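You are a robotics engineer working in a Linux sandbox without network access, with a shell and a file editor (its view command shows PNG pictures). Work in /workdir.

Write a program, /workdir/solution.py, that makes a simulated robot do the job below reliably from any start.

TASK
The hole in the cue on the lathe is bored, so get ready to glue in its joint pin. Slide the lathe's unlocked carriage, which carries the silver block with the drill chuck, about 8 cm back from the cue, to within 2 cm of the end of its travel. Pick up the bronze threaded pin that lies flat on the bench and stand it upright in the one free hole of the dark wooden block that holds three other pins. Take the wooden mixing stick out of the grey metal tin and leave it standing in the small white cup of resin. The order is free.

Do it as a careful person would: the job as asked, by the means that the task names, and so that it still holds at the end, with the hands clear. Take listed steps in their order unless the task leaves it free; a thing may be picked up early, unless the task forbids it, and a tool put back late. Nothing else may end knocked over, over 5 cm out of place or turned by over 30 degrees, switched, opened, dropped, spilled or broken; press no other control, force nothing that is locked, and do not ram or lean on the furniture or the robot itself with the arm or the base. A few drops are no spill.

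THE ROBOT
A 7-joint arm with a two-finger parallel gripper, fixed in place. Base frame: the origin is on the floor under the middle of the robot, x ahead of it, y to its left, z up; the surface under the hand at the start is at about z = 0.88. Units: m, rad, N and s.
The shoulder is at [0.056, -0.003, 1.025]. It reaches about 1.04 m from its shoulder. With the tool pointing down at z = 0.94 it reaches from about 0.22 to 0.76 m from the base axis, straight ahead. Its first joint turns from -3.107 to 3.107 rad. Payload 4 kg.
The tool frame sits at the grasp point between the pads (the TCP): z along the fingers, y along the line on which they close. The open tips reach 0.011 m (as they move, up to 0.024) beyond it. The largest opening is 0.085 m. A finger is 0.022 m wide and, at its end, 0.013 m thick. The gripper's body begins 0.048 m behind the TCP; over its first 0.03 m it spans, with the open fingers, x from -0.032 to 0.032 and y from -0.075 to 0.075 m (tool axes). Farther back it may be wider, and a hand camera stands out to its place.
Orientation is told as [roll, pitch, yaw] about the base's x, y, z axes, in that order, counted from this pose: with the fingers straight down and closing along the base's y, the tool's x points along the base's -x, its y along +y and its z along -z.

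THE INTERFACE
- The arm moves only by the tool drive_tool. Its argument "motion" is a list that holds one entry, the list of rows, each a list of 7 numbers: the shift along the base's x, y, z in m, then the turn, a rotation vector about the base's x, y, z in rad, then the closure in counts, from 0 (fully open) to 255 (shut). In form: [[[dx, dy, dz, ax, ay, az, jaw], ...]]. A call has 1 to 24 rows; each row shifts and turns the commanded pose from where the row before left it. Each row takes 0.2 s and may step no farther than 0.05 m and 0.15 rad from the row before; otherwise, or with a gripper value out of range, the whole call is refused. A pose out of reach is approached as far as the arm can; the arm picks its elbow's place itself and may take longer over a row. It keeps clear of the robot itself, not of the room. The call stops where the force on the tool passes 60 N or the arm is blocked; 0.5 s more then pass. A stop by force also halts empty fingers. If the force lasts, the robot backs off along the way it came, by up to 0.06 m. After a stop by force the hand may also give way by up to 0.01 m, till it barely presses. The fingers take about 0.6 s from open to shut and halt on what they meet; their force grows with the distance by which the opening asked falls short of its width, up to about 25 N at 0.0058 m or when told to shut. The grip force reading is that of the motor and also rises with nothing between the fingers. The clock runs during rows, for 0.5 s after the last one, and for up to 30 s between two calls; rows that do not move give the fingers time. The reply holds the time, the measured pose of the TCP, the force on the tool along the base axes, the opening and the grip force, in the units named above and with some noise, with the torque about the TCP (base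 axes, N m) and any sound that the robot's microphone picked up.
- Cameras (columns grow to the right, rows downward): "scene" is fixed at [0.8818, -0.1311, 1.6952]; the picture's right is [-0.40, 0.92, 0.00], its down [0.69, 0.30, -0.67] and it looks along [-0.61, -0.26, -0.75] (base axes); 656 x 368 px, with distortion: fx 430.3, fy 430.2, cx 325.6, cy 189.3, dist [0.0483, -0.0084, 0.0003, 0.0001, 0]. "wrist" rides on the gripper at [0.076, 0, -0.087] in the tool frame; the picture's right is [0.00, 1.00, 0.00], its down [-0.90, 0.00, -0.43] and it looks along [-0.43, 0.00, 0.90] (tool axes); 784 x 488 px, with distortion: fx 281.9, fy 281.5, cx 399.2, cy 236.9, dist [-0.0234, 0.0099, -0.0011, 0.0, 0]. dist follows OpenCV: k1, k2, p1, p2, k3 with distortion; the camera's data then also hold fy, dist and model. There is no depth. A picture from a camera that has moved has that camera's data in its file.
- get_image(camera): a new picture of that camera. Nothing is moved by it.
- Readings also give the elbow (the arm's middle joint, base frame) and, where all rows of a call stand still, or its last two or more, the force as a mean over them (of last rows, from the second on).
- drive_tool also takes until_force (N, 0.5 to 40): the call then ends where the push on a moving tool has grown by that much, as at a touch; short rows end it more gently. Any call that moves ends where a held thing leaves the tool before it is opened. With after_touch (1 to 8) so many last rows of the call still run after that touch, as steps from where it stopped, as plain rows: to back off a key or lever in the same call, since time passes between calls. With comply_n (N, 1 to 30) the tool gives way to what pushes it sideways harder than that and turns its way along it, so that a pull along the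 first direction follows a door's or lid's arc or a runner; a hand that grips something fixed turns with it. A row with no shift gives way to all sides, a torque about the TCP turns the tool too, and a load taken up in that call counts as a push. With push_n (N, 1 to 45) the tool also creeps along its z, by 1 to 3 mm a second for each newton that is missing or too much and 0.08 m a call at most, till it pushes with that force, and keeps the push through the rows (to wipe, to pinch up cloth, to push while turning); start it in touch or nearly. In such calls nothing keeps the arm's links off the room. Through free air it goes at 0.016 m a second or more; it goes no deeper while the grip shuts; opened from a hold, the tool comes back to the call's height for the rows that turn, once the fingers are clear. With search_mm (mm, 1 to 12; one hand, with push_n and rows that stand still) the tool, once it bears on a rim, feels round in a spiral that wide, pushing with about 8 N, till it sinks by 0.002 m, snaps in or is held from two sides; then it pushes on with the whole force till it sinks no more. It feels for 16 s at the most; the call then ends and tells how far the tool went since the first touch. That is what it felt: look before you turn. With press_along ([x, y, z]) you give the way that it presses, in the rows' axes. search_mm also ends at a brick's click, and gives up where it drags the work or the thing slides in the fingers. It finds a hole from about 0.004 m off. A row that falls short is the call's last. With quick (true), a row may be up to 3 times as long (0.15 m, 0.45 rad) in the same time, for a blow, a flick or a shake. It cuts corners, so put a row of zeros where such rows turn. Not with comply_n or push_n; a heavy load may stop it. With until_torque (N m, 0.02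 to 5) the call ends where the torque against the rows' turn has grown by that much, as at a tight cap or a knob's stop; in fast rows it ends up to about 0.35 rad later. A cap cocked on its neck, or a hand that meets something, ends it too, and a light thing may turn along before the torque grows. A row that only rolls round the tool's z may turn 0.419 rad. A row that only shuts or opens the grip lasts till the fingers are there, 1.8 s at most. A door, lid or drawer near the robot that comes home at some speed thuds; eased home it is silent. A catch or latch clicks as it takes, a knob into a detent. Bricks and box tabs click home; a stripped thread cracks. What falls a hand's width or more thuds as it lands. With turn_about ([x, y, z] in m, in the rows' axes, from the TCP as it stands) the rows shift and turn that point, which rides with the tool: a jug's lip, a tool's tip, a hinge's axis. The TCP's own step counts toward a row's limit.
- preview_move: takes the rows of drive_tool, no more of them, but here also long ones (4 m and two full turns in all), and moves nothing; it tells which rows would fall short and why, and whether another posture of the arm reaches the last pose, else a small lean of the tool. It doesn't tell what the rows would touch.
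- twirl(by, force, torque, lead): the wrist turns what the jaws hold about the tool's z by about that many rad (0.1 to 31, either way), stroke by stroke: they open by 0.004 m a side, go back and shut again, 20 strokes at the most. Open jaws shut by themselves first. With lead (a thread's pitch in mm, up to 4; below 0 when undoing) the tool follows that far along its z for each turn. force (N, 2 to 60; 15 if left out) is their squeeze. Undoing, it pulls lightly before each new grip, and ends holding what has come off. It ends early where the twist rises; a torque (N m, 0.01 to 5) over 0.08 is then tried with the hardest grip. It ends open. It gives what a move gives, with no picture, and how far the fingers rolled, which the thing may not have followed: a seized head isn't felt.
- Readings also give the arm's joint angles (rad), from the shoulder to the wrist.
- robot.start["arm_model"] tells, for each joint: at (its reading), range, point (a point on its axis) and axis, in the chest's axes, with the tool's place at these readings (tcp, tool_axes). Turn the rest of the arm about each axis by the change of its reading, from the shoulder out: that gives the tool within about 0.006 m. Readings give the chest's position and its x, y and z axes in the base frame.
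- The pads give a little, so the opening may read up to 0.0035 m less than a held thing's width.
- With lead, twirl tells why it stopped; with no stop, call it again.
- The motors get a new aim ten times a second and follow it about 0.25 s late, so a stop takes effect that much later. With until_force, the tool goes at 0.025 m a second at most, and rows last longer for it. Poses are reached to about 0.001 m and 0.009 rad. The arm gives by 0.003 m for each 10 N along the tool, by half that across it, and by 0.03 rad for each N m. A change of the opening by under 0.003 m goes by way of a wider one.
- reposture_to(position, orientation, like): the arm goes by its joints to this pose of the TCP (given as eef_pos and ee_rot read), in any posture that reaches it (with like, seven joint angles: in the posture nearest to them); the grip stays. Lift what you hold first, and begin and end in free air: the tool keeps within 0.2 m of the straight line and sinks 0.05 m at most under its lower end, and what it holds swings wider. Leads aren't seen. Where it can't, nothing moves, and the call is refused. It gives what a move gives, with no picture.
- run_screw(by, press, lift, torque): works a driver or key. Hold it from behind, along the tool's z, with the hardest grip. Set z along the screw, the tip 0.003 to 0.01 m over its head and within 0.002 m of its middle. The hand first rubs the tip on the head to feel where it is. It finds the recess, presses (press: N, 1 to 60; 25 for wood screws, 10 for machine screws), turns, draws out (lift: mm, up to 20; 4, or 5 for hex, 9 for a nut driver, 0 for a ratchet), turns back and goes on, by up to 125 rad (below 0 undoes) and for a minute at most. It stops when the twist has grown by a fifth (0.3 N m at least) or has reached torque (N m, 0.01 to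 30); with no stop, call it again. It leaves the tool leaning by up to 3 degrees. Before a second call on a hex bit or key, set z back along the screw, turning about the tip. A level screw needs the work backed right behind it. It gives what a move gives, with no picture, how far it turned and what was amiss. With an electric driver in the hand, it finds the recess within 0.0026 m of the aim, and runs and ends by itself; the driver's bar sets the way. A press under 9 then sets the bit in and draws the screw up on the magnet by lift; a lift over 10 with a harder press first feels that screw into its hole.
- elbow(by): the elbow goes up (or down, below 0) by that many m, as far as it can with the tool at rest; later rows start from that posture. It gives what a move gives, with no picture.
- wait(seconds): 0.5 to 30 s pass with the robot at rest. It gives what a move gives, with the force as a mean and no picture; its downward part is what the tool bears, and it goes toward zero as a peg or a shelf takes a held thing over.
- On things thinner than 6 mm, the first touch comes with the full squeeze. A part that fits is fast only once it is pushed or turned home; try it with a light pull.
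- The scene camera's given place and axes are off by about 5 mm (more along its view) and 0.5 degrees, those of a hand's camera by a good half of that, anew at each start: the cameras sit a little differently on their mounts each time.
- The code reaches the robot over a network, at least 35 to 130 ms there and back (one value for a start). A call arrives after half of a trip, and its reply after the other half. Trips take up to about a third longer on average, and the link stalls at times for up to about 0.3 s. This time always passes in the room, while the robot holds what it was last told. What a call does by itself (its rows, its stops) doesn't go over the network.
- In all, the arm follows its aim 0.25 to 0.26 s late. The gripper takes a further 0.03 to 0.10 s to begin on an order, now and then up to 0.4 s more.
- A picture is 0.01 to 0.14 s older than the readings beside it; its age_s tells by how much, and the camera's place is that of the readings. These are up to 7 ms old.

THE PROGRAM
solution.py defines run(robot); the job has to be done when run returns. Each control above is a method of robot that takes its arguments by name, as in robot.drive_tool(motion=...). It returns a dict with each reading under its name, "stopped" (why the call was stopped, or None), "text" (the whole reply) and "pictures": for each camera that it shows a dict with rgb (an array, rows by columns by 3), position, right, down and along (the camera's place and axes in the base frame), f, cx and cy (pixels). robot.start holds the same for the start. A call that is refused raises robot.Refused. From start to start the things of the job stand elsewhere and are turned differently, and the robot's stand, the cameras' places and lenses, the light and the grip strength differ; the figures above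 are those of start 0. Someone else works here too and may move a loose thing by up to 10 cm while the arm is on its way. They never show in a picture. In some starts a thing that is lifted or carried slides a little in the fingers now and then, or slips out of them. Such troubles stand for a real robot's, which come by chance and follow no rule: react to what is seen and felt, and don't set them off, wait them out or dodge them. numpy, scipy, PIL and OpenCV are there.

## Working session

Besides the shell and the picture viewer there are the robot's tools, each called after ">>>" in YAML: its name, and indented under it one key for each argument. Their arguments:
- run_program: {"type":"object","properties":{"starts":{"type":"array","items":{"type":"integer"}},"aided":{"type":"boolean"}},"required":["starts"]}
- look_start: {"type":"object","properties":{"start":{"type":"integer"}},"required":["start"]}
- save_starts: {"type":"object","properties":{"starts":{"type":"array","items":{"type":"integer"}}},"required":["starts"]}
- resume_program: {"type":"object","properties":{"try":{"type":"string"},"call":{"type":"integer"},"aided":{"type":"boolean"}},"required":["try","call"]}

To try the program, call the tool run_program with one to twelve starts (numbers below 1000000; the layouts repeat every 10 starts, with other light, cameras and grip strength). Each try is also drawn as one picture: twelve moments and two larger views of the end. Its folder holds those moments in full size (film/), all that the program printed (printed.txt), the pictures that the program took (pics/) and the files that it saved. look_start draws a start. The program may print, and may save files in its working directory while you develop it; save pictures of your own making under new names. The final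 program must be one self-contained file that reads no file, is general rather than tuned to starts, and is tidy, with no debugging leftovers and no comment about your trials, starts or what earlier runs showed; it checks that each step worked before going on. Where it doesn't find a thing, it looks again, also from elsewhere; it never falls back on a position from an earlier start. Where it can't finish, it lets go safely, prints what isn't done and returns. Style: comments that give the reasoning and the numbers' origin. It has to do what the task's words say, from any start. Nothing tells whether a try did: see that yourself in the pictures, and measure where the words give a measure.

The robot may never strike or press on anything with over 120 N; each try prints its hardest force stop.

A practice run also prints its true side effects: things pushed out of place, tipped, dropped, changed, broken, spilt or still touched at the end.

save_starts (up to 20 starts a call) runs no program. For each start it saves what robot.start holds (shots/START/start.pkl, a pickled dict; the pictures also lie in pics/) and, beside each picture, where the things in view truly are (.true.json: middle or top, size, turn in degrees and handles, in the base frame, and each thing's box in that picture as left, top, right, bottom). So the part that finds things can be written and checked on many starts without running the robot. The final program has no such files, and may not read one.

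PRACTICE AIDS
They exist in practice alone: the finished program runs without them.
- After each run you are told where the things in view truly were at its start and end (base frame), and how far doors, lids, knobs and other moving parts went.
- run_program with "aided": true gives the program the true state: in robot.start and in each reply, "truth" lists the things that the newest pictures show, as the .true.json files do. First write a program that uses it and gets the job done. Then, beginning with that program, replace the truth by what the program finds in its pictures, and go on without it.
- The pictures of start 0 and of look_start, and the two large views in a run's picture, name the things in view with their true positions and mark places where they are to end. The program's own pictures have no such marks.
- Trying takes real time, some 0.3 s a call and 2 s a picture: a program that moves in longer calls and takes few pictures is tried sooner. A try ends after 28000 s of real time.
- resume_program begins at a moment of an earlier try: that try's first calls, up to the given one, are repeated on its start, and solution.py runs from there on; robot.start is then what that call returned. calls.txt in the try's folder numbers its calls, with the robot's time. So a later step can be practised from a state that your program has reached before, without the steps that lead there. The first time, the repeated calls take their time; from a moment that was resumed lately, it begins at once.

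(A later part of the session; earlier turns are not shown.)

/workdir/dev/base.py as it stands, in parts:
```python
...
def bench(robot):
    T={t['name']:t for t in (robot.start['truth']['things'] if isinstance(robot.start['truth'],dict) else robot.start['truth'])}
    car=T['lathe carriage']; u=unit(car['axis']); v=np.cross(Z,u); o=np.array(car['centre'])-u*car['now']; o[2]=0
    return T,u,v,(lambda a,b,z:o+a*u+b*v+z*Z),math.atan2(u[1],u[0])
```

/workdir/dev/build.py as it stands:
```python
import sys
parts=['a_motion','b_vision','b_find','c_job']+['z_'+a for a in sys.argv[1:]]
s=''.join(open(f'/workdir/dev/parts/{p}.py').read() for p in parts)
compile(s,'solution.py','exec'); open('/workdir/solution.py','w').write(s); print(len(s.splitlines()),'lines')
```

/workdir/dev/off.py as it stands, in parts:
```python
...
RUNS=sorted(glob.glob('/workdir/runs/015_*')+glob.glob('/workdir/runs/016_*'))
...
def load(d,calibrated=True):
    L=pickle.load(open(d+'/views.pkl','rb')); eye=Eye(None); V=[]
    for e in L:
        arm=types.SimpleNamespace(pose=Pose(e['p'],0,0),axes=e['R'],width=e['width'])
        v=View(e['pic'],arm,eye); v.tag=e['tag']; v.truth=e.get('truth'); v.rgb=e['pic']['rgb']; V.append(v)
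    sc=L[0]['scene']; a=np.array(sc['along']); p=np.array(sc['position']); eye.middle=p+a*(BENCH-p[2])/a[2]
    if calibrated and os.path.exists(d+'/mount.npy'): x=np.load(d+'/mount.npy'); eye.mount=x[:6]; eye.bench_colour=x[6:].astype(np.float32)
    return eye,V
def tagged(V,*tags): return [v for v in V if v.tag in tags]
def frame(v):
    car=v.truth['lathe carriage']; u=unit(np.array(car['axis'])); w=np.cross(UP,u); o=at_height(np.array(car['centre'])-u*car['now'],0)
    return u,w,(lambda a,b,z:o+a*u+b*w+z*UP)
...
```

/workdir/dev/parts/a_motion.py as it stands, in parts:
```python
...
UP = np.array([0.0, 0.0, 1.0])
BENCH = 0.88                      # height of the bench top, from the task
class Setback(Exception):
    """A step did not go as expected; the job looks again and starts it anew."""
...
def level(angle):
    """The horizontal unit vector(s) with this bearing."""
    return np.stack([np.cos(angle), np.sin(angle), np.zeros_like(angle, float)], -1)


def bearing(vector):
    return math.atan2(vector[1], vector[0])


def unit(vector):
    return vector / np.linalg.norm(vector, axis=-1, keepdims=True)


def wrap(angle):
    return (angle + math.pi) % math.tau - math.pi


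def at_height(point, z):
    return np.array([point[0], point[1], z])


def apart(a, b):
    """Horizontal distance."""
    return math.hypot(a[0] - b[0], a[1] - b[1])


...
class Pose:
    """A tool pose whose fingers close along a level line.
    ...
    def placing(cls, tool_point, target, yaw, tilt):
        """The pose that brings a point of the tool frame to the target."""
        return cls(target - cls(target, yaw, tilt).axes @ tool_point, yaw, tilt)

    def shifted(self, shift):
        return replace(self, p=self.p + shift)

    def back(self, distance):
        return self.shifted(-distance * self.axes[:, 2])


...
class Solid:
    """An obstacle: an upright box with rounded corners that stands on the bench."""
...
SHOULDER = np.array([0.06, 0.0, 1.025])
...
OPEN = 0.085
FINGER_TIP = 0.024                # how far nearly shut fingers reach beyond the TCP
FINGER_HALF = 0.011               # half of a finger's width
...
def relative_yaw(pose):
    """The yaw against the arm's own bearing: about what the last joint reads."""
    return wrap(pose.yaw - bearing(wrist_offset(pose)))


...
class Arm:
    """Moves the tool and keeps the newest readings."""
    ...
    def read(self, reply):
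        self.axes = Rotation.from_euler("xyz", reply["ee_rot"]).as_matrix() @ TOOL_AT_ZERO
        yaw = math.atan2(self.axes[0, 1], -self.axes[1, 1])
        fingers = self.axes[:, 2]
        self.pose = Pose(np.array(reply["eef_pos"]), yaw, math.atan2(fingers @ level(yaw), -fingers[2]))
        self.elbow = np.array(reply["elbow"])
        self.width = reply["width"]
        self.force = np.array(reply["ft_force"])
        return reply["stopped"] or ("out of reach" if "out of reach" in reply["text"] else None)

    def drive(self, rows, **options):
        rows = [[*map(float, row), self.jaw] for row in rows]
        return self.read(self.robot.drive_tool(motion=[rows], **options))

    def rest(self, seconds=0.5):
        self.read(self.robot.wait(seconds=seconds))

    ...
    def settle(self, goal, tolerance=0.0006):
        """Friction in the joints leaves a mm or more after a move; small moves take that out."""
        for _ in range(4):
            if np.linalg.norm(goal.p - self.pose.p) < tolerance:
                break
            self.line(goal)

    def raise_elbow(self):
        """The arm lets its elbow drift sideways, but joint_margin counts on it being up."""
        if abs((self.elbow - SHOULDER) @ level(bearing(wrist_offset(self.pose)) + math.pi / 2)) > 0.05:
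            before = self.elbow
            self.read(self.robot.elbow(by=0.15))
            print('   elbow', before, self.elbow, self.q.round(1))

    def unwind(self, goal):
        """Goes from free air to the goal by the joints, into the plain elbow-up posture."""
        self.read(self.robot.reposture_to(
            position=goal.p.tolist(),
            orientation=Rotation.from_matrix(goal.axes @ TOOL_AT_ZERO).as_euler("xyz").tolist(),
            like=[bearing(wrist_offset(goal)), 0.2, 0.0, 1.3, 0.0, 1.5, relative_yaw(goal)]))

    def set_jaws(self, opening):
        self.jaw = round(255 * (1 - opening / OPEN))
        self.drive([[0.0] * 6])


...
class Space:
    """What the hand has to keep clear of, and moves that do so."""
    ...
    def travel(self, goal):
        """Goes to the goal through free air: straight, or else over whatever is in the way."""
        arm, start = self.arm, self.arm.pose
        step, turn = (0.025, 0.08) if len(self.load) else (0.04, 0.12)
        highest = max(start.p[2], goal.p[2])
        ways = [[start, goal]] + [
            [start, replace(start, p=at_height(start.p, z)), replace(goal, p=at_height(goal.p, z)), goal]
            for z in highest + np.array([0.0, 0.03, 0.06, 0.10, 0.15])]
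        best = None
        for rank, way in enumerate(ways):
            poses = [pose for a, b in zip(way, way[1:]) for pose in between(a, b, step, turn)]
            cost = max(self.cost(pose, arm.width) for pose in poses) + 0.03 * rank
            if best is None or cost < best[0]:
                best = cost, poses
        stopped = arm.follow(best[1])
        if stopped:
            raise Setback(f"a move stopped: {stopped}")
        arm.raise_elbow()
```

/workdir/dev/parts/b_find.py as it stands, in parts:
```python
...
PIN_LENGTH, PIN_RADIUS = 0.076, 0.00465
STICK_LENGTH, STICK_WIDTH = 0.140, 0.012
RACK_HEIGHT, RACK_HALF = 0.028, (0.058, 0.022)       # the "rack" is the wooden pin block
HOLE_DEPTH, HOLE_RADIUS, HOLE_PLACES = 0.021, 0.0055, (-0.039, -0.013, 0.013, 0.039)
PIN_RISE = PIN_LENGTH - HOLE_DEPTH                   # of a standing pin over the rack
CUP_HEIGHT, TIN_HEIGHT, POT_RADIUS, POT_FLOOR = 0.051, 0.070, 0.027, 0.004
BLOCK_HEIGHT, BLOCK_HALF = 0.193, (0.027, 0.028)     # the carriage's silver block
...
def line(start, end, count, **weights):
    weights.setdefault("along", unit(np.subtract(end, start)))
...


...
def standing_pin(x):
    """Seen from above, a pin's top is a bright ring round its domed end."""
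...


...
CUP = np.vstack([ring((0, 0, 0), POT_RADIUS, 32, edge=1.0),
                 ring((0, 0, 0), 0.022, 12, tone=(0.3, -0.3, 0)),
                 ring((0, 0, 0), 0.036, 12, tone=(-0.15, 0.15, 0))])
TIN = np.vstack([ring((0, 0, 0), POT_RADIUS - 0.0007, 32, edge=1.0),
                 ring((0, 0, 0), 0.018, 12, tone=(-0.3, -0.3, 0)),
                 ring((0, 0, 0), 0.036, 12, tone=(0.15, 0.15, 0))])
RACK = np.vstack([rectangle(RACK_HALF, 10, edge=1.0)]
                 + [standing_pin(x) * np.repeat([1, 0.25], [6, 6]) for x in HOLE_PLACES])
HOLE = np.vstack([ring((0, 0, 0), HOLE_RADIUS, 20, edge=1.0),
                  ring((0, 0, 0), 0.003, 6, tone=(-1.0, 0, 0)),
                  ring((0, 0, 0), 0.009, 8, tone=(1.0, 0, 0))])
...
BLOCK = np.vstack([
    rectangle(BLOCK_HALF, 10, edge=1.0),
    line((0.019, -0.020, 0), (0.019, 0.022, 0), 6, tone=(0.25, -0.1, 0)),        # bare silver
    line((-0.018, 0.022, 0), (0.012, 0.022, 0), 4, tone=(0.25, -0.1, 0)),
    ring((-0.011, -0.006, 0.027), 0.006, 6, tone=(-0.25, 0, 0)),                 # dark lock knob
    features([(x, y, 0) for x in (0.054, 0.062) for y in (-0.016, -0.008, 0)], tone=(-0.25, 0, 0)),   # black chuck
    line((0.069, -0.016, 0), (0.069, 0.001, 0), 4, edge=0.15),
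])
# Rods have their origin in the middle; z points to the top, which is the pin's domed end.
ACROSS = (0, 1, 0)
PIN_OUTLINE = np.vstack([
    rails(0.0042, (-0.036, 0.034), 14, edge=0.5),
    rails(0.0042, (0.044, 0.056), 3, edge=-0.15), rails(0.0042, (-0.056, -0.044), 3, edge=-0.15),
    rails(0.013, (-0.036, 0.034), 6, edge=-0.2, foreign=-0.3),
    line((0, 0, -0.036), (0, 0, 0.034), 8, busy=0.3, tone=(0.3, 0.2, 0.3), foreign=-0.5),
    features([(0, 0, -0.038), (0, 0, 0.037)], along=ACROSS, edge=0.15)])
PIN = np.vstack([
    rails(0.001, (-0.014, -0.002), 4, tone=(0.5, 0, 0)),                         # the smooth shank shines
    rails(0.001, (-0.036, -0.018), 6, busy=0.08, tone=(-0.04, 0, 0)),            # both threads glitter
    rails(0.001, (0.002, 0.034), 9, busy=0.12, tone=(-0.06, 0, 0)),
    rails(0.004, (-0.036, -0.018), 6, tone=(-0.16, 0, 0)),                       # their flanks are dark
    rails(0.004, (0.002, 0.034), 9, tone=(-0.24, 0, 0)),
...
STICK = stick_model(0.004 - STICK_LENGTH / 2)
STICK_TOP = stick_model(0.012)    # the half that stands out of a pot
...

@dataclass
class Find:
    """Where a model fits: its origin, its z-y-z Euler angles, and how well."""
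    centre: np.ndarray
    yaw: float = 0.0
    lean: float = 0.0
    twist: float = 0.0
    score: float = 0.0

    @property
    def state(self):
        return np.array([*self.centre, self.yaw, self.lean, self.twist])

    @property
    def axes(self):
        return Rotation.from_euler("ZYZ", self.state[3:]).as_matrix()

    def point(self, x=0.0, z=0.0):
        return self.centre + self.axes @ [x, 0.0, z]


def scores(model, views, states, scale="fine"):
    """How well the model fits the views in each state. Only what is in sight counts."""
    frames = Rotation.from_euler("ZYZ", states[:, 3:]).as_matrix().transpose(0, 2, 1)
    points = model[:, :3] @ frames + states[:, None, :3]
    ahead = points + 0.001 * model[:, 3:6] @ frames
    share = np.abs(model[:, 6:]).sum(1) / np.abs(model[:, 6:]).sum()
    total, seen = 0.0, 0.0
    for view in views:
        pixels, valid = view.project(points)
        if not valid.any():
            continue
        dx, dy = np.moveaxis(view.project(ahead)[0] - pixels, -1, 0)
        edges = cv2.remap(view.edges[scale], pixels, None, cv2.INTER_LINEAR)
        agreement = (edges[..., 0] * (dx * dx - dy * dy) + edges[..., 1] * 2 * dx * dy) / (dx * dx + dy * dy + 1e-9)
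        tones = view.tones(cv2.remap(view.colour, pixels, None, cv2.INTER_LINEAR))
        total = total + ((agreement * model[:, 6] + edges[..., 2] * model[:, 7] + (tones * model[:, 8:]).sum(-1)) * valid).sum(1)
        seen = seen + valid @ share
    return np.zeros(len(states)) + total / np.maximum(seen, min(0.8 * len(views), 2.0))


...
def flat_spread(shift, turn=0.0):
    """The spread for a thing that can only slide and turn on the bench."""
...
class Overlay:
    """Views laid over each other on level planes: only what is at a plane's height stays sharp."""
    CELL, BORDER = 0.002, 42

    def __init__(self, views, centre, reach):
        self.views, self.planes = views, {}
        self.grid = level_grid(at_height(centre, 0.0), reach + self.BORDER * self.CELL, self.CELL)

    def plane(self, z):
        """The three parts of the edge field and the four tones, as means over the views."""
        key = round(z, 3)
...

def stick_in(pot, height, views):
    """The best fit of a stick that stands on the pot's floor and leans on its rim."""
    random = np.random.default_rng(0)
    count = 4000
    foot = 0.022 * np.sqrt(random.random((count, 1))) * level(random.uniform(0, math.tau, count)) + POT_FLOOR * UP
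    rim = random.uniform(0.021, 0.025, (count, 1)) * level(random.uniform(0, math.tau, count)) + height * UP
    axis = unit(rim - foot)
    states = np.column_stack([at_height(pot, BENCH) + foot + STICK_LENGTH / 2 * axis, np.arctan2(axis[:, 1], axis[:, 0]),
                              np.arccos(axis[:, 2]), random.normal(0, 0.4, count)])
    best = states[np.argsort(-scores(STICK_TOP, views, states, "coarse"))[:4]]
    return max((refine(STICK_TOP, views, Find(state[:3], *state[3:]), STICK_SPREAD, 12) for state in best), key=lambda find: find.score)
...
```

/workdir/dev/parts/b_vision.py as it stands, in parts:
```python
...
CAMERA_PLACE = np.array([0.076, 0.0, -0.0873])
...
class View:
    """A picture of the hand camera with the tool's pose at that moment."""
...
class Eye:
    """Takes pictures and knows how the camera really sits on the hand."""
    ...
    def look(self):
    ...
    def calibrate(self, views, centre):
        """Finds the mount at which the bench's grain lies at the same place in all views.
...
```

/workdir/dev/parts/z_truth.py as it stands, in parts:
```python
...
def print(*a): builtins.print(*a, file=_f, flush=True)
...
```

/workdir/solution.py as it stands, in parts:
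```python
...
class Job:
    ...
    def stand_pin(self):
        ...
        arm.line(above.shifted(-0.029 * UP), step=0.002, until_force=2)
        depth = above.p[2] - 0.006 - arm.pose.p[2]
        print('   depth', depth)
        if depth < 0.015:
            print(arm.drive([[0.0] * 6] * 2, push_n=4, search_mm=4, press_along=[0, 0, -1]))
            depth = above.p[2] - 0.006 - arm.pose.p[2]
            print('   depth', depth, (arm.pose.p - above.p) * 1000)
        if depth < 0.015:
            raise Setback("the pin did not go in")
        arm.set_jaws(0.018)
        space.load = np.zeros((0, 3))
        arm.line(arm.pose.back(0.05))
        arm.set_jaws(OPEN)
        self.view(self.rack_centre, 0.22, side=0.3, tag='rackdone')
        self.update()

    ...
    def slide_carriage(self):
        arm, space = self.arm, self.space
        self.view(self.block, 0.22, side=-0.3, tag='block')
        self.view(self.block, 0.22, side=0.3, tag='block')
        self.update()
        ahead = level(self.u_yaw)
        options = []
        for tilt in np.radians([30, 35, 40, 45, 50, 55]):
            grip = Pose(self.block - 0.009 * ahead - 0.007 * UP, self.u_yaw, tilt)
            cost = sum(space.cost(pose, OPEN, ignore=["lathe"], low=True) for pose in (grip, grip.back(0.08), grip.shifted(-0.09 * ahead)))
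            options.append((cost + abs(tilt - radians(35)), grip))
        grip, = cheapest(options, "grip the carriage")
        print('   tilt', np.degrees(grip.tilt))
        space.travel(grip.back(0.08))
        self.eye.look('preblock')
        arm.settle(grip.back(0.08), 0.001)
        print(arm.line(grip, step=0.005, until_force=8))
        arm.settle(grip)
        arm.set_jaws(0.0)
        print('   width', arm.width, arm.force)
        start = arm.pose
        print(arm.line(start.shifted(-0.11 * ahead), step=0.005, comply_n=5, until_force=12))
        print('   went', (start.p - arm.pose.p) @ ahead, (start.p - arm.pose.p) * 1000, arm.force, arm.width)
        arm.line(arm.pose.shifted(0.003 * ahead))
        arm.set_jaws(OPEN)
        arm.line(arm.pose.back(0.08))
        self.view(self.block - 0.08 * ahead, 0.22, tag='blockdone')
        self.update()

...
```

```bash
cd /workdir; python - <<'E'
p='dev/parts/b_find.py'; s=open(p).read()
s=s.replace('''    line((0.069, -0.016, 0), (0.069, 0.001, 0), 4, edge=0.15),
''','''    line((0.069, -0.016, 0), (0.069, 0.001, 0), 4, edge=0.15),
    line((0.087, 0.036, -0.060), (0.087, 0.040, -0.068), 2, tone=(0, 0.3, 0)),   # red lever
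''')
a=s.index("def stick_in")
s=s[:a]+'''@dataclass
class Kind:
    """How to find a thing that stands or lies on the bench."""
    name: str
    outline: np.ndarray           # the model for the wide search
    model: np.ndarray             # the model for the exact fit
    height: float                 # of their origin over the bench
    sure: float                   # a close-up score midway between the thing's and its look-alikes'
    sights: tuple                 # close-ups: distance, sideways slope of the line of sight, turn of the hand
    turn: float = 0.0             # the turn after which the outline repeats; 0 if it is round
    lean: float = 0.0

    def search(self, overlay, count):
        """The best fits in the overlaid views, the best first."""
        yaws = np.arange(0, self.turn, radians(7.5)) if self.turn else [0.0]
        guesses = overlay.search(self.outline, BENCH + self.height, yaws, self.lean, count)
        ends = (0.0,) if self.model is self.outline else (0.0, math.pi)
        finds = [max((refine(self.model, overlay.views, replace(guess, yaw=guess.yaw + end),
                             flat_spread(0.0025, 4 if self.turn else 0)) for end in ends), key=score)
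                 for guess in guesses]
        return sorted(finds, key=score, reverse=True)


CUP_KIND = Kind("resin cup", CUP, CUP, CUP_HEIGHT, 0.75, ((0.26, 0.3, 0), (0.26, -0.3, 0)))
TIN_KIND = Kind("tin", TIN, TIN, TIN_HEIGHT, 0.8, ((0.28, 0.3, 0), (0.28, -0.3, 0)))
RACK_KIND = Kind("pin block", RACK, RACK, RACK_HEIGHT, 0.68, ((0.22, 0, 60), (0.22, 0, -60)), math.pi)
BLOCK_KIND = Kind("carriage", BLOCK, BLOCK, BLOCK_HEIGHT, 1.1, ((0.22, -0.3, 0), (0.22, 0.3, 0)), math.tau)
PIN_KIND = Kind("bronze pin", PIN_OUTLINE, PIN, PIN_RADIUS, 0.9, ((0.18, 0, 0),), math.pi, math.pi / 2)
STICK_KIND = Kind("fallen stick", STICK, STICK, 0.002, 0.7, ((0.22, 0, 0),), math.pi, math.pi / 2)
STICK_SPREAD = [0.002, 0.002, 0.001, 0.1, 0.03, 0.15]


def stick_in(pot, views):
    """The stick that stands on this pot's floor and leans on its rim, or None."""
    random, count = np.random.default_rng(0), 4000
    floor = at_height(pot.centre, BENCH + POT_FLOOR)
    feet = floor + 0.022 * np.sqrt(random.random((count, 1))) * level(random.uniform(0, math.tau, count))
    rests = pot.centre + random.uniform(0.021, 0.025, (count, 1)) * level(random.uniform(0, math.tau, count))
    axes = unit(rests - feet)
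    states = np.column_stack([feet + STICK_LENGTH / 2 * axes, np.arctan2(axes[:, 1], axes[:, 0]),
                              np.arccos(axes[:, 2]), random.normal(0, 0.4, count)])
    best = states[np.argsort(-scores(STICK_TOP, views, states, "coarse"))[:4]]
    fits = [refine(STICK_TOP, views, Find(state[:3], *state[3:]), STICK_SPREAD, 12) for state in best]
    # A stick scores 0.85 or more, an empty pot under 0.6.
    return max((fit for fit in fits if fit.score > 0.7
                and np.linalg.norm(fit.point(z=-STICK_LENGTH / 2) - floor) < POT_RADIUS + 0.003), key=score, default=None)


def free_hole(rack, views):
    """The middle of the rack's empty hole, or None if a pin stands in each."""
    for x in HOLE_PLACES:
        place = Find(rack.point(x))
        hole = refine(HOLE, views, place, flat_spread(0.0007), 5)
        pin = refine(standing_pin(0), views, place, flat_spread(0.0015), 5)
        if hole.score - pin.score > 0.8:      # 1.3 or more if empty, 0.3 or less if filled
            return hole.centre
    return None
'''
s=s.replace('''def scores(model''','''def score(find):
    return find.score


def scores(model''')
open(p,'w').write(s)
p='dev/parts/a_motion.py'; s=open(p).read()
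s=s.replace('''            before = self.elbow
''','').replace('''            print('   elbow', before, self.elbow, self.q.round(1))
''','')
open(p,'w').write(s)
E
cat > dev/parts/c_scout.py <<'E'


# ------------------------------------------------------------ looking around

def cheapest(options, what):
    """The rest of the (cost, ...) option that costs least."""
    cost, *choice = min(options, key=lambda option: option[0])
    if cost >= 100:
        raise Setback(f"there is no room to {what}")
    return choice


class Scout:
    """Looks for the things, remembers where they are and tells the space about them."""
    REACH = 0.85                  # farther from the shoulder the hand can take nothing off the bench
    MOVED = 0.13                  # someone may move a loose thing by 0.1 m

    def __init__(self, arm, space):
        self.arm, self.space, self.eye = arm, space, Eye(arm)
        # The scene camera is aimed at the work, so the search starts round that bearing.
        scene = arm.robot.start["pictures"]["scene"]
        along, position = np.array(scene["along"]), np.array(scene["position"])
        self.middle = position + along * (BENCH - position[2]) / along[2]
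        self.known = {}
        self.surveys = 0

    def go_home(self):
        """Up over all that stands on the bench, and into the plain posture."""
        ahead = bearing(self.middle)
        self.arm.line(replace(self.arm.pose, p=at_height(self.arm.pose.p, max(self.arm.pose.p[2], 1.2))), step=0.04)
        self.arm.unwind(Pose(at_height(SHOULDER + 0.41 * level(ahead), 1.22), ahead, radians(10)))

    def survey(self):
        """Pictures of the whole bench from two arcs high over it; each survey from other places."""
        ahead = bearing(self.middle) + radians((0, 12, -12)[self.surveys % 3])
        self.surveys += 1
        self.go_home()
        views = []
        for reach, z, tilt, angles in ((0.41, 1.22, 10, (-60, -30, 0, 30, 60)), (0.53, 1.26, 40, (54, 18, -18, -54))):
            for angle in ahead + np.radians(angles):
                self.space.travel(Pose(at_height(SHOULDER + reach * level(angle), z), angle, radians(tilt)))
                views.append(self.eye.look())
        self.eye.calibrate(views, self.middle)
        self.overlay = Overlay(views, SHOULDER + 0.42 * level(ahead), 0.66)
        self.leads = {}
        for kind in (BLOCK_KIND, RACK_KIND, CUP_KIND, TIN_KIND):
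            if kind.name not in self.known and self.leads_to(kind):
                self.note(kind, self.leads_to(kind)[0], views)

    def leads_to(self, kind):
        """The places in reach where the last survey shows something like this thing."""
        if kind.name not in self.leads:
            self.leads[kind.name] = [find for find in kind.search(self.overlay, 8)
                                     if find.score > 0.5 * kind.sure and apart(find.centre, SHOULDER) < self.REACH][:3]
        return self.leads[kind.name]

    def look_at(self, target, distance, side=0.0, turn=0.0):
        """A picture of the target from the easiest pose near the one asked for."""
        outward = bearing(target - SHOULDER)
        best_dip = 0 if len(self.space.load) else 15     # what the fingers hold hides the picture's middle
        options = []
        for slant, dip, swing, extra in itertools.product((0, 15, 30, -15, -30), (0, 10, -15), (0, -30, 30), (0.0, 0.04, 0.08)):
            sight = unit(math.tan(radians(slant)) * level(outward) - side * level(outward + math.pi / 2) - UP)
            yaw = outward + radians(turn + swing)
            tilt = math.atan2(sight @ level(yaw), -sight[2]) + radians(best_dip + dip)
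            pose = Pose.placing(CAMERA_PLACE, target - (distance + extra) * sight, yaw, tilt)
            preference = abs(slant) / 60 + abs(dip) / 100 + abs(swing) / 150 + extra / 0.08
            options.append((self.space.cost(pose, self.arm.width) + preference, pose))
        self.space.travel(*cheapest(options, "look"))
        return self.eye.look()

    def find_near(self, kind, place):
        """Takes close-ups of the place. Returns the thing, if it is there or near by, and the close-ups."""
        for _ in range(3):
            views = [self.look_at(at_height(place, BENCH + kind.height), *sight) for sight in kind.sights]
            if kind is RACK_KIND:             # close-ups with the hand turned far show the mount best
                self.eye.calibrate(self.overlay.views + views, place)
            find = kind.search(Overlay(views, place, self.MOVED), 4)[0]
            if apart(find.centre, place) < 0.03 or find.score < 0.7 * kind.sure:
                break
            place = find.centre
        if find.score < kind.sure or apart(find.centre, place) >= 0.03:
            return None, views
        self.note(kind, find, views)
        return find, views

    def find(self, kind):
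        """The thing and close-ups of it. Looks where it was last, then follows the leads, then surveys anew."""
        places = [self.known[kind.name].centre] if kind.name in self.known else []
        for again in (False, True):
            if again:
                self.survey()
            tried = []
            while True:
                place = places.pop() if places else next(
                    (lead.centre for lead in self.leads_to(kind) if all(apart(lead.centre, old) > 0.03 for old in tried)), None)
                if place is None:
                    break
                tried.append(place)
                find, views = self.find_near(kind, place)
                if find:
                    return find, views
        raise Setback(f"the {kind.name} is not to be seen")

    def note(self, kind, find, views):
        """Remembers a thing and the room that it takes."""
        self.known[kind.name] = find
        solids = self.space.solids
        if kind is BLOCK_KIND:
            # The lathe's bed, the carriage with its clamps, and the knob, chuck and headstock,
            # measured from the silver block. The bed is long enough for both ends of the travel.
            solids[kind.name] = [Solid(find.point(x), BENCH + top, half=half, yaw=find.yaw) for x, top, half in (
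                (0.243, 0.12, (0.49, 0.135)), (0.1, 0.17, (0.24, 0.14)), (0.2, 0.225, (0.235, 0.06)))]
        elif kind is RACK_KIND:
            self.hole = free_hole(find, views)
            solids[kind.name] = [Solid(find.centre, find.centre[2], half=RACK_HALF, yaw=find.yaw)] + [
                Solid(find.point(x), find.centre[2] + PIN_RISE, PIN_RADIUS) for x in HOLE_PLACES
                if self.hole is None or apart(find.point(x), self.hole) > 0.01]
        elif kind in (CUP_KIND, TIN_KIND):
            solids[kind.name] = [Solid(find.centre, find.centre[2], POT_RADIUS)]
            self.stick = stick_in(find, views)
            solids[f"stick in the {kind.name}"] = [
                Solid(point, point[2] + 0.003, 0.008)
                for point in (self.stick.point(z=z) for z in np.linspace(-0.03, 0.07, 6))] if self.stick else []
E
cat > dev/parts/c_job.py <<'E'


# ------------------------------------------------------------------- the job

@dataclass
class Hold:
    """A rod in the fingers. It lies in their plane, with its foot away from the camera."""
    grip: np.ndarray              # the point of its axis between the pads, tool frame
    angle: float                  # against the fingers
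    reach: float                  # from the grip to the foot
    length: float
    source: Pose = None           # where it was picked up

    @property
    def direction(self):
        return np.array([-math.sin(self.angle), 0.0, math.cos(self.angle)])

    @property
    def foot(self):
        return self.grip + self.reach * self.direction

    @property
    def points(self):
        return self.foot - np.linspace(0, self.length, 12)[:, None] * self.direction

    def standing(self, place, yaw, lean=0.0):
        """The pose at which its foot is at the place and its top leans toward yaw."""
        return Pose.placing(self.foot, place, yaw, self.angle - lean)


PIN_REACH = 0.045                 # leaves the fingers 24 mm over the rack when the pin is home
STICK_REACH = 0.118               # the top 22 mm, far from the resin
# Left to itself in the cup the stick leans by 38 degrees. Let go any steeper, it falls
# over so fast that its foot rides up the wall. So it is set down all but resting.
STICK_LEAN, STICK_OFFSET = radians(35), 0.011


class Job:
    """Each step looks first, returns True if its work is done, and else does it."""

    def __init__(self, robot):
        self.arm = Arm(robot)
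        self.space = Space(self.arm)
        self.scout = Scout(self.arm, self.space)
        self.eye = self.scout.eye
        self.hold = None
        self.carriage_start = None
        self.end_stop_felt = False

    # ---- holding rods

    def move(self, goal, **options):
        stopped = self.arm.line(goal, **options)
        if stopped:
            raise Setback(f"a move stopped: {stopped}")

    def set_hold(self, hold):
        self.hold = hold
        self.space.load = hold.points if hold else np.zeros((0, 3))

    def grasp(self, hold, width, name):
        self.arm.set_jaws(0.0)
        if abs(self.arm.width - width) > 0.0035:      # the pads give by up to this much
            raise Setback(f"the fingers missed the {name}")
        self.set_hold(replace(hold, source=self.arm.pose))

    def check_hold(self):
        if self.arm.width < 0.001:
            raise Setback("the fingers are empty")

    def let_go(self):
        """Opens by 3 mm a side first, so that the rod settles between the fingers."""
        width = self.arm.width
        self.arm.set_jaws(width + 0.006)
        self.arm.set_jaws(width + 0.012)
        self.set_hold(None)
        self.move(self.arm.pose.back(0.06))
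        self.arm.set_jaws(OPEN)

    def pick_off_bench(self, kind, rod, size, reach, slants, plan):
        """Picks up a rod that lies flat, with the fingers slanted so that it can be stood up."""
        arm, (length, width) = self.arm, size
        options = []
        for slant in np.radians(slants):
            # The rod runs just over the fingers' lowest corner, which rests on the bench.
            grip = np.array([FINGER_HALF, 0, FINGER_TIP]) - kind.height * np.array([math.sin(slant), 0, math.cos(slant)])
            hold = Hold(grip, math.pi / 2 - slant, reach, length)
            later = plan(hold)[0] + abs(slant - radians(slants[0]))
            for end in (0.0, math.pi):
                foot = rod.centre - length / 2 * level(rod.yaw + end)
                pick = Pose.placing(hold.foot, foot, rod.yaw + end, -slant)
                cost = sum(self.space.cost(pose, width + 0.015, low=True) for pose in (pick, pick.shifted(0.07 * UP)))
                # The other pins stand with the domed end up; so will this one if the arm allows.
                options.append((cost + later + (end if kind is PIN_KIND else 0.0), pick, hold, foot))
        pick, hold, foot = cheapest(options, f"pick up the {kind.name}")
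        self.space.travel(pick.shifted(0.06 * UP))
        now = refine(kind.outline, [self.eye.look()], rod, flat_spread(0.002, 2))
        if now.score < 0.7 or apart(now.centre, rod.centre) > 0.005:
            raise Setback(f"the {kind.name} is no longer where it was")
        arm.set_jaws(width + 0.015)
        self.move(pick.shifted(0.012 * UP), step=0.005, until_force=4)
        arm.settle(pick.shifted(0.012 * UP))
        arm.line(pick.shifted(-0.004 * UP), step=0.002, until_force=2)
        if arm.pose.p[2] - pick.p[2] > 0.003:
            raise Setback(f"the fingers came down on something beside the {kind.name}")
        arm.line(arm.pose.shifted(min(0.001, kind.height / 4) * UP))
        self.grasp(hold, width, kind.name)
        self.set_hold(replace(self.hold, grip=(foot - arm.pose.p) @ arm.axes * [1, 0, 1] - reach * hold.direction))
        self.move(pick.shifted(0.06 * UP))
        self.check_hold()

    def put_back(self):
        """Lowers the rod to where it was picked up, until it touches, and lets it go."""
        source = self.hold.source
        self.space.travel(source.shifted(0.1 * UP))
        self.arm.line(source.shifted(-0.003 * UP), step=0.004, until_force=2)
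        self.let_go()

    # ---- the pin

    def plan_insertion(self, hold):
        """The cost, the pose with the pin home, and the pose for a last look at the hole."""
        hole, options = self.scout.hole, []
        for yaw in np.radians(np.arange(0, 360, 10)):
            home = hold.standing(hole - (HOLE_DEPTH - 0.001) * UP, yaw)
            # From behind and a little aside, the camera sees the hole past the held pin.
            hover = Pose.placing(hold.foot, hole + 0.035 * UP - 0.085 * level(yaw + 0.3), yaw, radians(40))
            options.append((self.space.cost(home, 0.021, low=True) + self.space.cost(hover, 0.01), home, hover))
        return min(options, key=lambda option: option[0])

    def stand_pin(self):
        self.scout.find(RACK_KIND)
        if self.scout.hole is None:
            return True
        if not self.hold:
            pin, _ = self.scout.find(PIN_KIND)
            self.pick_off_bench(PIN_KIND, pin, (PIN_LENGTH, 2 * PIN_RADIUS), PIN_REACH, (30, 25, 35, 40, 45),
                                self.plan_insertion)
        self.insert_pin()
        return False

    def insert_pin(self):
        arm, hole = self.arm, self.scout.hole
        home, hover = cheapest([self.plan_insertion(self.hold)], "stand the pin in its hole")
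        self.space.travel(hover)
        view = self.eye.look()
        self.check_hold()
        now = refine(HOLE, [view], Find(hole), flat_spread(0.001), 5)
        if now.score < 0.8 or apart(now.centre, hole) > 0.003:
            raise Setback("the hole is no longer where it was")
        above = home.shifted((HOLE_DEPTH + 0.005) * UP)
        self.move(above.shifted(0.02 * UP))
        self.move(above, step=0.004, until_force=2)
        arm.settle(above)
        arm.line(home.shifted(-0.003 * UP), step=0.002, until_force=2)
        for spiral in (4, 8):
            if arm.pose.p[2] - home.p[2] > 0.006:
                arm.drive([[0.0] * 6] * 2, push_n=4, search_mm=spiral, press_along=[0, 0, -1])
        self.check_hold()
        if arm.pose.p[2] - home.p[2] > 0.006:
            self.move(above.shifted(0.04 * UP))
            self.put_back()
            raise Setback("the pin did not go in")
        self.let_go()

    # ---- the carriage

    def slide_carriage(self):
        arm = self.arm
        block, _ = self.scout.find(BLOCK_KIND)
        ahead = level(block.yaw)
        if self.carriage_start is None:
            self.carriage_start = block.centre
        # About 8 cm lie between it and the end, and it may stay 2 cm short.
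        if self.end_stop_felt and (self.carriage_start - block.centre) @ ahead > 0.065:
            return True
        options = []
        for tilt in np.radians([30, 35, 40, 45, 50, 55]):
            # The block's flanks are bare just under its top; from behind, the palm clears the knob.
            grip = Pose(block.centre - 0.009 * ahead - 0.007 * UP, block.yaw, tilt)
            cost = sum(self.space.cost(pose, OPEN, ignore=[BLOCK_KIND.name], low=True)
                       for pose in (grip, grip.back(0.08), grip.shifted(-0.09 * ahead)))
            options.append((cost + abs(tilt - radians(35)), grip))
        grip, = cheapest(options, "grip the carriage")
        self.space.travel(grip.back(0.08))
        arm.settle(grip.back(0.08), 0.001)
        self.move(grip, step=0.005, until_force=8)
        arm.settle(grip)
        arm.set_jaws(0.0)
        if abs(arm.width - 2 * BLOCK_HALF[1]) > 0.005:
            raise Setback("the fingers missed the silver block")
        # It slides with under 4 N. The hand gives way sideways and stops softly at the end.
        start = arm.pose
        self.end_stop_felt = bool(arm.line(start.shifted(-0.11 * ahead), step=0.005, comply_n=5, until_force=12))
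        arm.line(arm.pose.shifted(0.003 * ahead))
        self.scout.note(BLOCK_KIND, replace(block, centre=block.centre + ((arm.pose.p - start.p) @ ahead) * ahead), [])
        arm.set_jaws(OPEN)
        self.move(arm.pose.back(0.08))
        return False

    # ---- the stick

    def plan_placing(self, hold):
        """The cost, the pose with the stick set down in the cup, and the pose for a last look."""
        cup, options = self.scout.known[CUP_KIND.name].centre, []
        for yaw in np.radians(np.arange(0, 360, 15)):
            down = hold.standing(at_height(cup - STICK_OFFSET * level(yaw), BENCH + POT_FLOOR), yaw, STICK_LEAN)
            # With the fingers pointing at the cup, the camera sees all of its rim.
            hover = replace(down, p=cup).back((down.p[2] + 0.085 - cup[2]) / math.cos(down.tilt))
            cost = sum(self.space.cost(pose, 0.024, ignore=[f"stick in the {CUP_KIND.name}"], low=True) for pose in (down, hover))
            options.append((cost + 0.1 * abs(relative_yaw(down)), down, hover))
        return min(options, key=lambda option: option[0])

    def move_stick(self):
        scout = self.scout
        scout.find(CUP_KIND)
        if not self.hold:
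            if scout.stick and scout.stick.lean < radians(45):    # with its foot on the floor, 41 degrees at most
                return True
            pot = CUP_KIND
            if not scout.stick:
                pot = TIN_KIND
                _, views = scout.find(TIN_KIND)
            else:
                _, views = scout.find(CUP_KIND)
            if scout.stick:
                self.pick_from_pot(scout.stick, views, f"stick in the {pot.name}")
            else:
                stick, _ = scout.find(STICK_KIND)
                self.pick_off_bench(STICK_KIND, stick, (STICK_LENGTH, STICK_WIDTH), STICK_REACH, (15, 0, 30),
                                    self.plan_placing)
        self.place_stick()
        return False

    def pick_from_pot(self, stick, views, name):
        """Takes the stick by its edges, so that it can be leant flat against the cup's rim."""
        arm, options = self.arm, []
        for angle in np.radians([20, 30, 40, 50, 60, 70, 80]):
            hold = Hold(np.array([0.0, 0.0, 0.012]), angle, STICK_REACH, STICK_LENGTH)
            later = self.plan_placing(hold)[0] + 0.5 * abs(angle - radians(50))
            for side in (1, -1):
                pick = self.stick_grip(stick, hold, side)
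                cost = sum(self.space.cost(pose, 0.035, ignore=[name], low=True)
                           for pose in (pick, pick.back(0.07), pick.shifted(0.1 * UP)))
                options.append((cost + later, pick, hold, side))
        pick, hold, side = cheapest(options, "take the stick")
        self.space.travel(pick.back(0.07))
        view = self.eye.look()
        now = refine(STICK_TOP, views + [view], stick, STICK_SPREAD)
        if scores(STICK_TOP, [view], now.state[None])[0] < 0.6:
            raise Setback("the stick is no longer where it was")
        pick = self.stick_grip(now, hold, side)
        arm.set_jaws(0.035)
        self.move(pick, step=0.005, until_force=3)
        arm.settle(pick)
        self.grasp(hold, STICK_WIDTH, "stick")
        self.space.solids[name] = []
        self.move(pick.shifted(0.1 * UP))     # straight up it comes off the rim at once
        self.check_hold()

    @staticmethod
    def stick_grip(stick, hold, side):
        _, across, along = stick.axes.T
        yaw = bearing(across) - side * math.pi / 2
        lean = math.atan2(along @ level(yaw), along[2])
        return Pose.placing(hold.grip, stick.point(z=hold.reach - STICK_LENGTH / 2), yaw, hold.angle - lean)

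    def place_stick(self):
        arm, cup = self.arm, self.scout.known[CUP_KIND.name]
        down, hover = cheapest([self.plan_placing(self.hold)], "stand the stick in the cup")
        self.space.travel(hover)
        view = self.eye.look()
        self.check_hold()
        now = refine(CUP, [view], cup, flat_spread(0.001), 5)
        if now.score < 0.6 or apart(now.centre, cup.centre) > 0.003:
            raise Setback("the cup is no longer where it was")
        self.move(down.shifted(0.08 * UP))
        arm.settle(down.shifted(0.08 * UP))
        arm.line(down.shifted(-0.006 * UP), step=0.002, until_force=1.2)
        self.check_hold()
        if arm.pose.p[2] - down.p[2] > 0.015:
            raise Setback("the stick met something before the cup's floor")
        arm.line(arm.pose.shifted(0.001 * UP))
        self.let_go()

    # ---- the whole

    def recover(self):
        """Brings the hand back into free air, with its rod if it still has one."""
        arm = self.arm
        if arm.width < 0.001:
            self.set_hold(None)
        if not self.hold:
            arm.set_jaws(min(arm.width + 0.015, OPEN))
        arm.line(arm.pose.shifted(0.07 * UP))
        if not self.hold:
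            arm.set_jaws(OPEN)
        if arm.twisted:
            self.scout.go_home()

    def carry_out(self, step):
        """Repeats the step until it sees its work done. Returns why it is not, or None."""
        trouble = None
        for _ in range(7):
            try:
                if step():
                    return None
                trouble = "it did not hold"
            except (Setback, self.arm.robot.Refused) as setback:
                trouble = str(setback)
                self.recover()
        if self.hold:
            self.put_back()
        return trouble


def run(robot):
    job = Job(robot)
    job.scout.survey()
    for work, step in (("the pin in its hole", job.stand_pin),
                       ("the carriage slid back", job.slide_carriage),
                       ("the stick in the resin", job.move_stick)):
        trouble = job.carry_out(step)
        print(f"Not done: {work} ({trouble})." if trouble else f"Done: {work}.")
E
python - <<'E'
p='/workdir/dev/parts/a_motion.py'; s=open(p).read()
s=s.replace('''        self.force = np.array(reply["ft_force"])
''','''        self.twisted = abs(reply["joint angles"][2]) > 1      # the upper arm has rolled over
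''')
open(p,'w').write(s)
p='/workdir/dev/parts/b_find.py'; s=open(p).read()
s=s.replace("@dataclass\nclass Kind:","@dataclass(eq=False)\nclass Kind:")
open(p,'w').write(s)
E
sed -i "s/'b_find','c_job'/'b_find','c_scout','c_job'/" dev/build.py
cat > dev/parts/z_log.py <<'E'


# ---- dev: log
import pickle, sys, builtins, time, traceback
np.set_printoptions(precision=3, suppress=True, linewidth=200)
LOG = []; TRUE = {}
_f = open('log.txt', 'w')
def log(*a): builtins.print(*a, file=_f, flush=True)
def _note(things, arm, tag):
    things = things['things'] if isinstance(things, dict) else things
    for t in things:
        n = t['name']
        if any(w in n for w in ('clamp', 'steel', 'three-wing', 'readout', 'shim', 'chuck', 'thumbscrew', 'cross slide')): continue
        k = 'centre' if 'centre' in t else 'top'
        if n in TRUE and (np.linalg.norm(np.subtract(t[k], TRUE[n][k])) > 0.0025):
            if arm.jaw == 255 and n in ('bronze joint pin', 'wooden mixing stick'):
                ax = level(radians(t['yaw'] - 90)) * math.sin(radians(t['tilt'])) + UP * math.cos(radians(t['tilt']))
                h = JOB[0].hold
                log('  [held]', tag, n, ((np.array(t[k]) - arm.pose.p) @ arm.axes * 1000).round(1), (ax @ arm.axes).round(2), 'think', h and ((h.foot - h.length / 2 * h.direction) * 1000).round(1), h and h.direction.round(2))
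            else:
                log('  [moved]', tag, n, TRUE[n][k], TRUE[n].get('yaw'), '->', t[k], t.get('yaw'), t.get('tilt'), t.get('now', ''))
        TRUE[n] = t
def _tag():
    f = sys._getframe(2); names = []
    while f and f.f_code.co_name != 'carry_out':
        if 'kind' in f.f_locals and f.f_code.co_name in ('find_near', 'pick_off_bench'): return ('' if f.f_code.co_name == 'find_near' else 'pre') + f.f_locals['kind'].name.split()[-1 if 'block' not in f.f_locals['kind'].name else 0].replace('pin', 'pin' if 'bronze' in f.f_locals['kind'].name else 'rack')
        if f.f_code.co_name in ('survey', 'insert_pin', 'place_stick', 'pick_from_pot'): return f.f_code.co_name
        f = f.f_back
    return '?'
def _look(self):
    self.arm.rest()
    d = self.arm.robot.get_image(camera="wrist"); tag = _tag()
    if d.get('truth'): _note(d['truth'], self.arm, tag)
    if abs(self.arm.q[2]) > 0.5: log('   q', tag, self.arm.q.round(1))
    LOG.append(dict(pic=d['pictures']['wrist'], p=self.arm.pose.p, R=self.arm.axes, width=self.arm.width, tag=tag, truth=dict(TRUE), mount=np.r_[self.mount, self.bench_colour], hold=JOB[0].hold and dict(JOB[0].hold.__dict__, source=None), t=self.arm.t))
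    return View(d['pictures']['wrist'], self.arm, self)
Eye.look = _look
JOB = []
_ji = Job.__init__
def _jinit(self, robot): _ji(self, robot); JOB.append(self)
Job.__init__ = _jinit
_ks = Kind.search
def _search(self, overlay, count):
    r = _ks(self, overlay, count)
    log('  #%d' % (len(LOG) - 1), self.name, 'S' if count > 4 else 'c', ' '.join('%.2f' % f.score for f in r[:3]), r[0].centre[:2].round(4), round(math.degrees(wrap(r[0].yaw))))
    return r
Kind.search = _search
_rf = refine
def refine(model, views, guess, spread, rounds=8):
    r = _rf(model, views, guess, spread, rounds); n = sys._getframe(1).f_code.co_name
    if n in ('pick_off_bench', 'insert_pin', 'place_stick', 'pick_from_pot'): log('  #%d' % (len(LOG) - 1), n, 'check %.2f' % r.score, ((r.centre - guess.centre) * 1000).round(1), '%.2f' % scores(model, views[-1:], r.state[None])[0])
    return r
_si = stick_in
def stick_in(pot, views):
    r = _si(pot, views)
    if r: log('     stick %.2f' % r.score, r.centre, np.degrees(r.state[3:]).round(0))
    return r
_ch = cheapest
def cheapest(options, what):
    c = min(o[0] for o in options)
    if c > (1.5 if what == 'look' else 0.8): log('     plan', what, round(c, 2))
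    return _ch(options, what)
_sb = Setback.__init__
def _sbi(self, *a): Exception.__init__(self, *a); log('SETBACK', *a, 't', JOB[0].arm.t, 'w', JOB[0].arm.width, 'p', JOB[0].arm.pose.p); builtins.print('setback:', *a)
Setback.__init__ = _sbi
_dr = Arm.drive
def _drive(self, rows, **o):
    p = self.pose.p; s = _dr(self, rows, **o)
    if s or 'search_mm' in o:
        short = ((p + np.sum(rows, 0)[:3] - self.pose.p) * 1000).round(1)
        log('     stop', 'search' if 'search_mm' in o else '', str(s)[:22] if 'force' in str(s) else s, 'short', short, 'w %.4f' % self.width, 'F', self.F)
    return s
Arm.drive = _drive
_gr = Job.grasp
def _grasp(self, hold, width, name):
    _gr(self, hold, width, name); log('     grasp', name, self.arm.width, 'angle', round(math.degrees(hold.angle)), 'tilt', round(math.degrees(self.arm.pose.tilt)))
Job.grasp = _grasp
_read = Arm.read
def _rd(self, reply):
    self.text = reply['text']; self.q = np.array(reply['joint angles']); self.t = reply['time']; self.F = np.array(reply['ft_force'])
    if 'sound' in self.text: log('     SOUND', self.t, self.text[self.text.find('sound'):][:80].split('\n')[0])
    return _read(self, reply)
Arm.read = _rd
_run = run
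def run(robot):
    arm = Arm(robot); t0 = time.process_time()
    if robot.start.get('truth'): _note(robot.start['truth'], arm, 'start')
    LOG.append(dict(pic=robot.start['pictures']['wrist'], p=arm.pose.p, R=arm.axes, width=arm.width, tag='start', truth=dict(TRUE), scene=robot.start['pictures']['scene']))
    try:
        _run(robot)
    except Exception:
        log(traceback.format_exc()); raise
    finally:
        log('end t', JOB[0].arm.t, 'cpu', round(time.process_time() - t0))
        pickle.dump(LOG, open('views.pkl', 'wb'))
E
python dev/build.py log
```

```text
1265 lines
```

>>> run_program:
  starts: [30]

```text
start 30: the program crashed; ended at 43 s after 29 calls; force stops 0; side effects: none; picture: runs/017_start30/film.png
truly, at the start (base frame, m): lathe carriage middle [0.668, -0.419, 0.966], slid to 0.08 (shut 0.0, open 0.11); bronze joint pin middle [-0.01, -0.388, 0.885], turned 0.0 degrees; free hole of the pin block top [0.189, -0.41, 0.887], turned -90.0 degrees; wooden mixing stick middle [0.28, -0.632, 0.953], turned 0.0 degrees; mixing cup middle [0.211, -0.504, 0.905], turned -130.0 degrees; cross feed wheel middle [0.646, -0.29, 0.96], turned to -0.0 degrees (shut 0.0, open 1440.0); readout on-off button middle [0.575, -0.392, 1.017], slid to -0.0 (shut 0.0, open 0.002); readout unit button middle [0.575, -0.401, 1.017], slid to -0.0 (shut 0.0, open 0.002); carriage thumbscrew middle [0.645, -0.376, 1.024], turned to 90.0 degrees (shut 0.0, open 120.0); readout zero button middle [0.575, -0.41, 1.017], slid to -0.0 (shut 0.0, open 0.002); clamp jaw middle [0.554, -0.422, 1.02], turned to -0.3 degrees (shut -25.0, open 20.0); spring clamp middle [0.554, -0.422, 0.995], turned -163.0 degrees; carriage feed wheel middle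 [0.734, -0.29, 0.96], turned to 576.0 degrees (shut 0.0, open 792.0); three-wing lock knob middle [0.634, -0.434, 1.091], turned to 0.0 degrees (shut 0.0, open 120.0); cross slide middle [0.638, -0.426, 1.032], slid to -0.0 (shut 0.0, open 0.008)
truly, at the end (base frame, m): lathe carriage middle [0.668, -0.419, 0.966], slid to 0.08 (shut 0.0, open 0.11); bronze joint pin middle [-0.01, -0.388, 0.885], turned 0.0 degrees; free hole of the pin block top [0.189, -0.41, 0.887], turned -90.0 degrees; wooden mixing stick middle [0.28, -0.632, 0.953], turned 0.0 degrees; mixing cup middle [0.211, -0.504, 0.905], turned -130.0 degrees; felt buffing pad middle [-0.01, -0.58, 0.902], turned -90.0 degrees; wax tin lid middle [-0.11, -0.69, 0.905], turned -90.0 degrees; steel joint pin middle [0.111, -0.41, 0.926], turned -90.0 degrees; tin of cue wax middle [-0.11, -0.69, 0.892], turned -90.0 degrees; steel joint pin middle [0.137, -0.41, 0.926], turned -90.0 degrees; paper towel middle [-0.261, -0.652, 0.886]; brass joint pin middle [0.163, -0.41, 0.926], turned -90.0 degrees; cork sanding block middle [0.12, -0.59, 0.893], turned -15.0 degrees
truly, parts that move: lathe carriage slides from 0 (shut) to 110 (open) mm: 80 at the start, 80 to 80 on the way, 80 at the end; cross feed wheel turns from 0 (shut) to 1440 (open) degrees: -0 at the start, -0 to -0 on the way, -0 at the end; readout on-off button slides from 0 (shut) to 2 (open) mm: -0 at the start, -0 to -0 on the way, -0 at the end; readout unit button slides from 0 (shut) to 2 (open) mm: -0 at the start, -0 to -0 on the way, -0 at the end; carriage thumbscrew turns from 0 (shut) to 120 (open) degrees: 90 at the start, 90 to 90 on the way, 90 at the end; readout zero button slides from 0 (shut) to 2 (open) mm: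 -0 at the start, -0 to -0 on the way, -0 at the end; clamp jaw turns from -25 (shut) to 20 (open) degrees: -0.3 at the start, -0.3 to -0.3 on the way, -0.3 at the end; carriage feed wheel turns from 0 (shut) to 792 (open) degrees: 576 at the start, 576 to 576 on the way, 576 at the end
Traceback (most recent call last):
  File "solution.py", line 1260, in run
    _run(robot)
    ~~~~^^^^^^^
  File "solution.py", line 1165, in run
    job.scout.survey()
    ~~~~~~~~~~~~~~~~^^
  File "solution.py", line 769, in survey
    if kind.name not in self.known and self.leads_to(kind):
                                       ~~~~~~~~~~~~~^^^^^^
  File "solution.py", line 775, in leads_to
    self.leads[kind.name] = [find for find in kind.search(self.overlay, 8)
                                              ~~~~~~~~~~~^^^^^^^^^^^^^^^^^
  File "solution.py", line 1214, in _search
    r = _ks(self, overlay, count)
  File "solution.py", line 681, in search
    guesses = overlay.search(self.outline, BENCH + self.height, yaws, self.lean, count)
  File "solution.py", line 655, in search
    cv2.scaleAdd(image[row:row + size, column:column + size], weight, total, total)
    ~~~~~~~~~~~~^^^^^^^^^^^^^^^^^^^^^^^^^^^^^^^^^^^^^^^^^^^^^^^^^^^^^^^^^^^^^^^^^^^
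cv2.error: OpenCV(4.12.0) /io/opencv/modules/core/src/matmul.dispatch.cpp:657: error: (-215:Assertion failed) src1.size == src2.size in function 'scaleAdd'
```

```bash
cd /workdir; sed -i 's/CELL, BORDER = 0.002, 42/CELL, BORDER = 0.002, 50      # the border holds the largest model/' dev/parts/b_find.py; cat > dev/t15.py <<'E'
import sys; sys.path.insert(0,'dev')
from off import *
for d in RUNS:
    eye,V=load(d); S=tagged(V,'survey'); T=V[-1].truth|V[len(S)+3].truth|V[len(S)].truth; u,w,L=frame(V[0]); out=[]; t=time.time()
    O=Overlay(S,SHOULDER+0.42*level(bearing(eye.middle)),0.66)
    for kind,true,tag in [(BLOCK_KIND,L(.0572,-.0084,0),'block'),(RACK_KIND,L(-.438,.009,0),'rack'),(CUP_KIND,T['mixing cup']['centre'],0),(TIN_KIND,L(-.308,-.191,0),0),(PIN_KIND,L(-.598,.031,0),0)]:
        F=[f for f in kind.search(O,8) if apart(f.centre,SHOULDER)<0.85]
        k=[f.score for f in F if apart(f.centre,true)<0.012]+[0]; o=[f.score for f in F if apart(f.centre,true)>0.03]+[0]
        out.append('%s %.2f/%.2f'%(kind.name[:5],k[0],o[0]))
        if tag: F=kind.search(Overlay(tagged(V,tag)[:2],np.array(true),0.13),4); out.append('c %.2f/%.2f'%(F[0].score,F[1].score))
    print(d[-2:],' | '.join(out),'%.0fs'%(time.time()-t),flush=True)
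E
python dev/t15.py; python dev/build.py log; python -m pyflakes solution.py 2>&1 | head
```

```text
22 carri 0.70/0.67 | c 1.47/0.90 | pin b 0.71/0.43 | c 0.86/0.67 | resin 1.02/0.35 | tin 0.93/0.58 | bronz 0.62/0.31 44s
26 carri 1.43/0.00 | c 1.55/1.44 | pin b 0.77/0.34 | c 1.01/0.77 | resin 1.00/0.00 | tin 0.98/0.61 | bronz 0.91/0.39 43s
23 carri 1.39/0.78 | c 1.48/0.87 | pin b 0.85/0.39 | c 0.99/0.75 | resin 0.92/0.45 | tin 0.99/0.61 | bronz 0.81/0.62 40s
24 carri 1.53/0.77 | c 1.62/0.96 | pin b 0.81/0.50 | c 0.95/0.72 | resin 0.98/0.46 | tin 0.95/0.59 | bronz 0.68/0.50 43s
27 carri 1.27/0.47 | c 1.39/0.87 | pin b 0.75/0.40 | c 0.92/0.71 | resin 0.91/0.48 | tin 0.96/0.52 | bronz 0.66/0.48 39s
28 carri 1.59/0.73 | c 1.58/1.55 | pin b 0.90/0.48 | c 0.98/0.75 | resin 1.00/0.40 | tin 0.93/0.61 | bronz 0.78/0.50 46s
29 carri 1.31/0.77 | c 1.42/0.83 | pin b 0.74/0.44 | c 0.99/0.75 | resin 0.92/0.27 | tin 0.95/0.61 | bronz 0.87/0.37 47s
1265 lines
python3.13: No module named pyflakes
```

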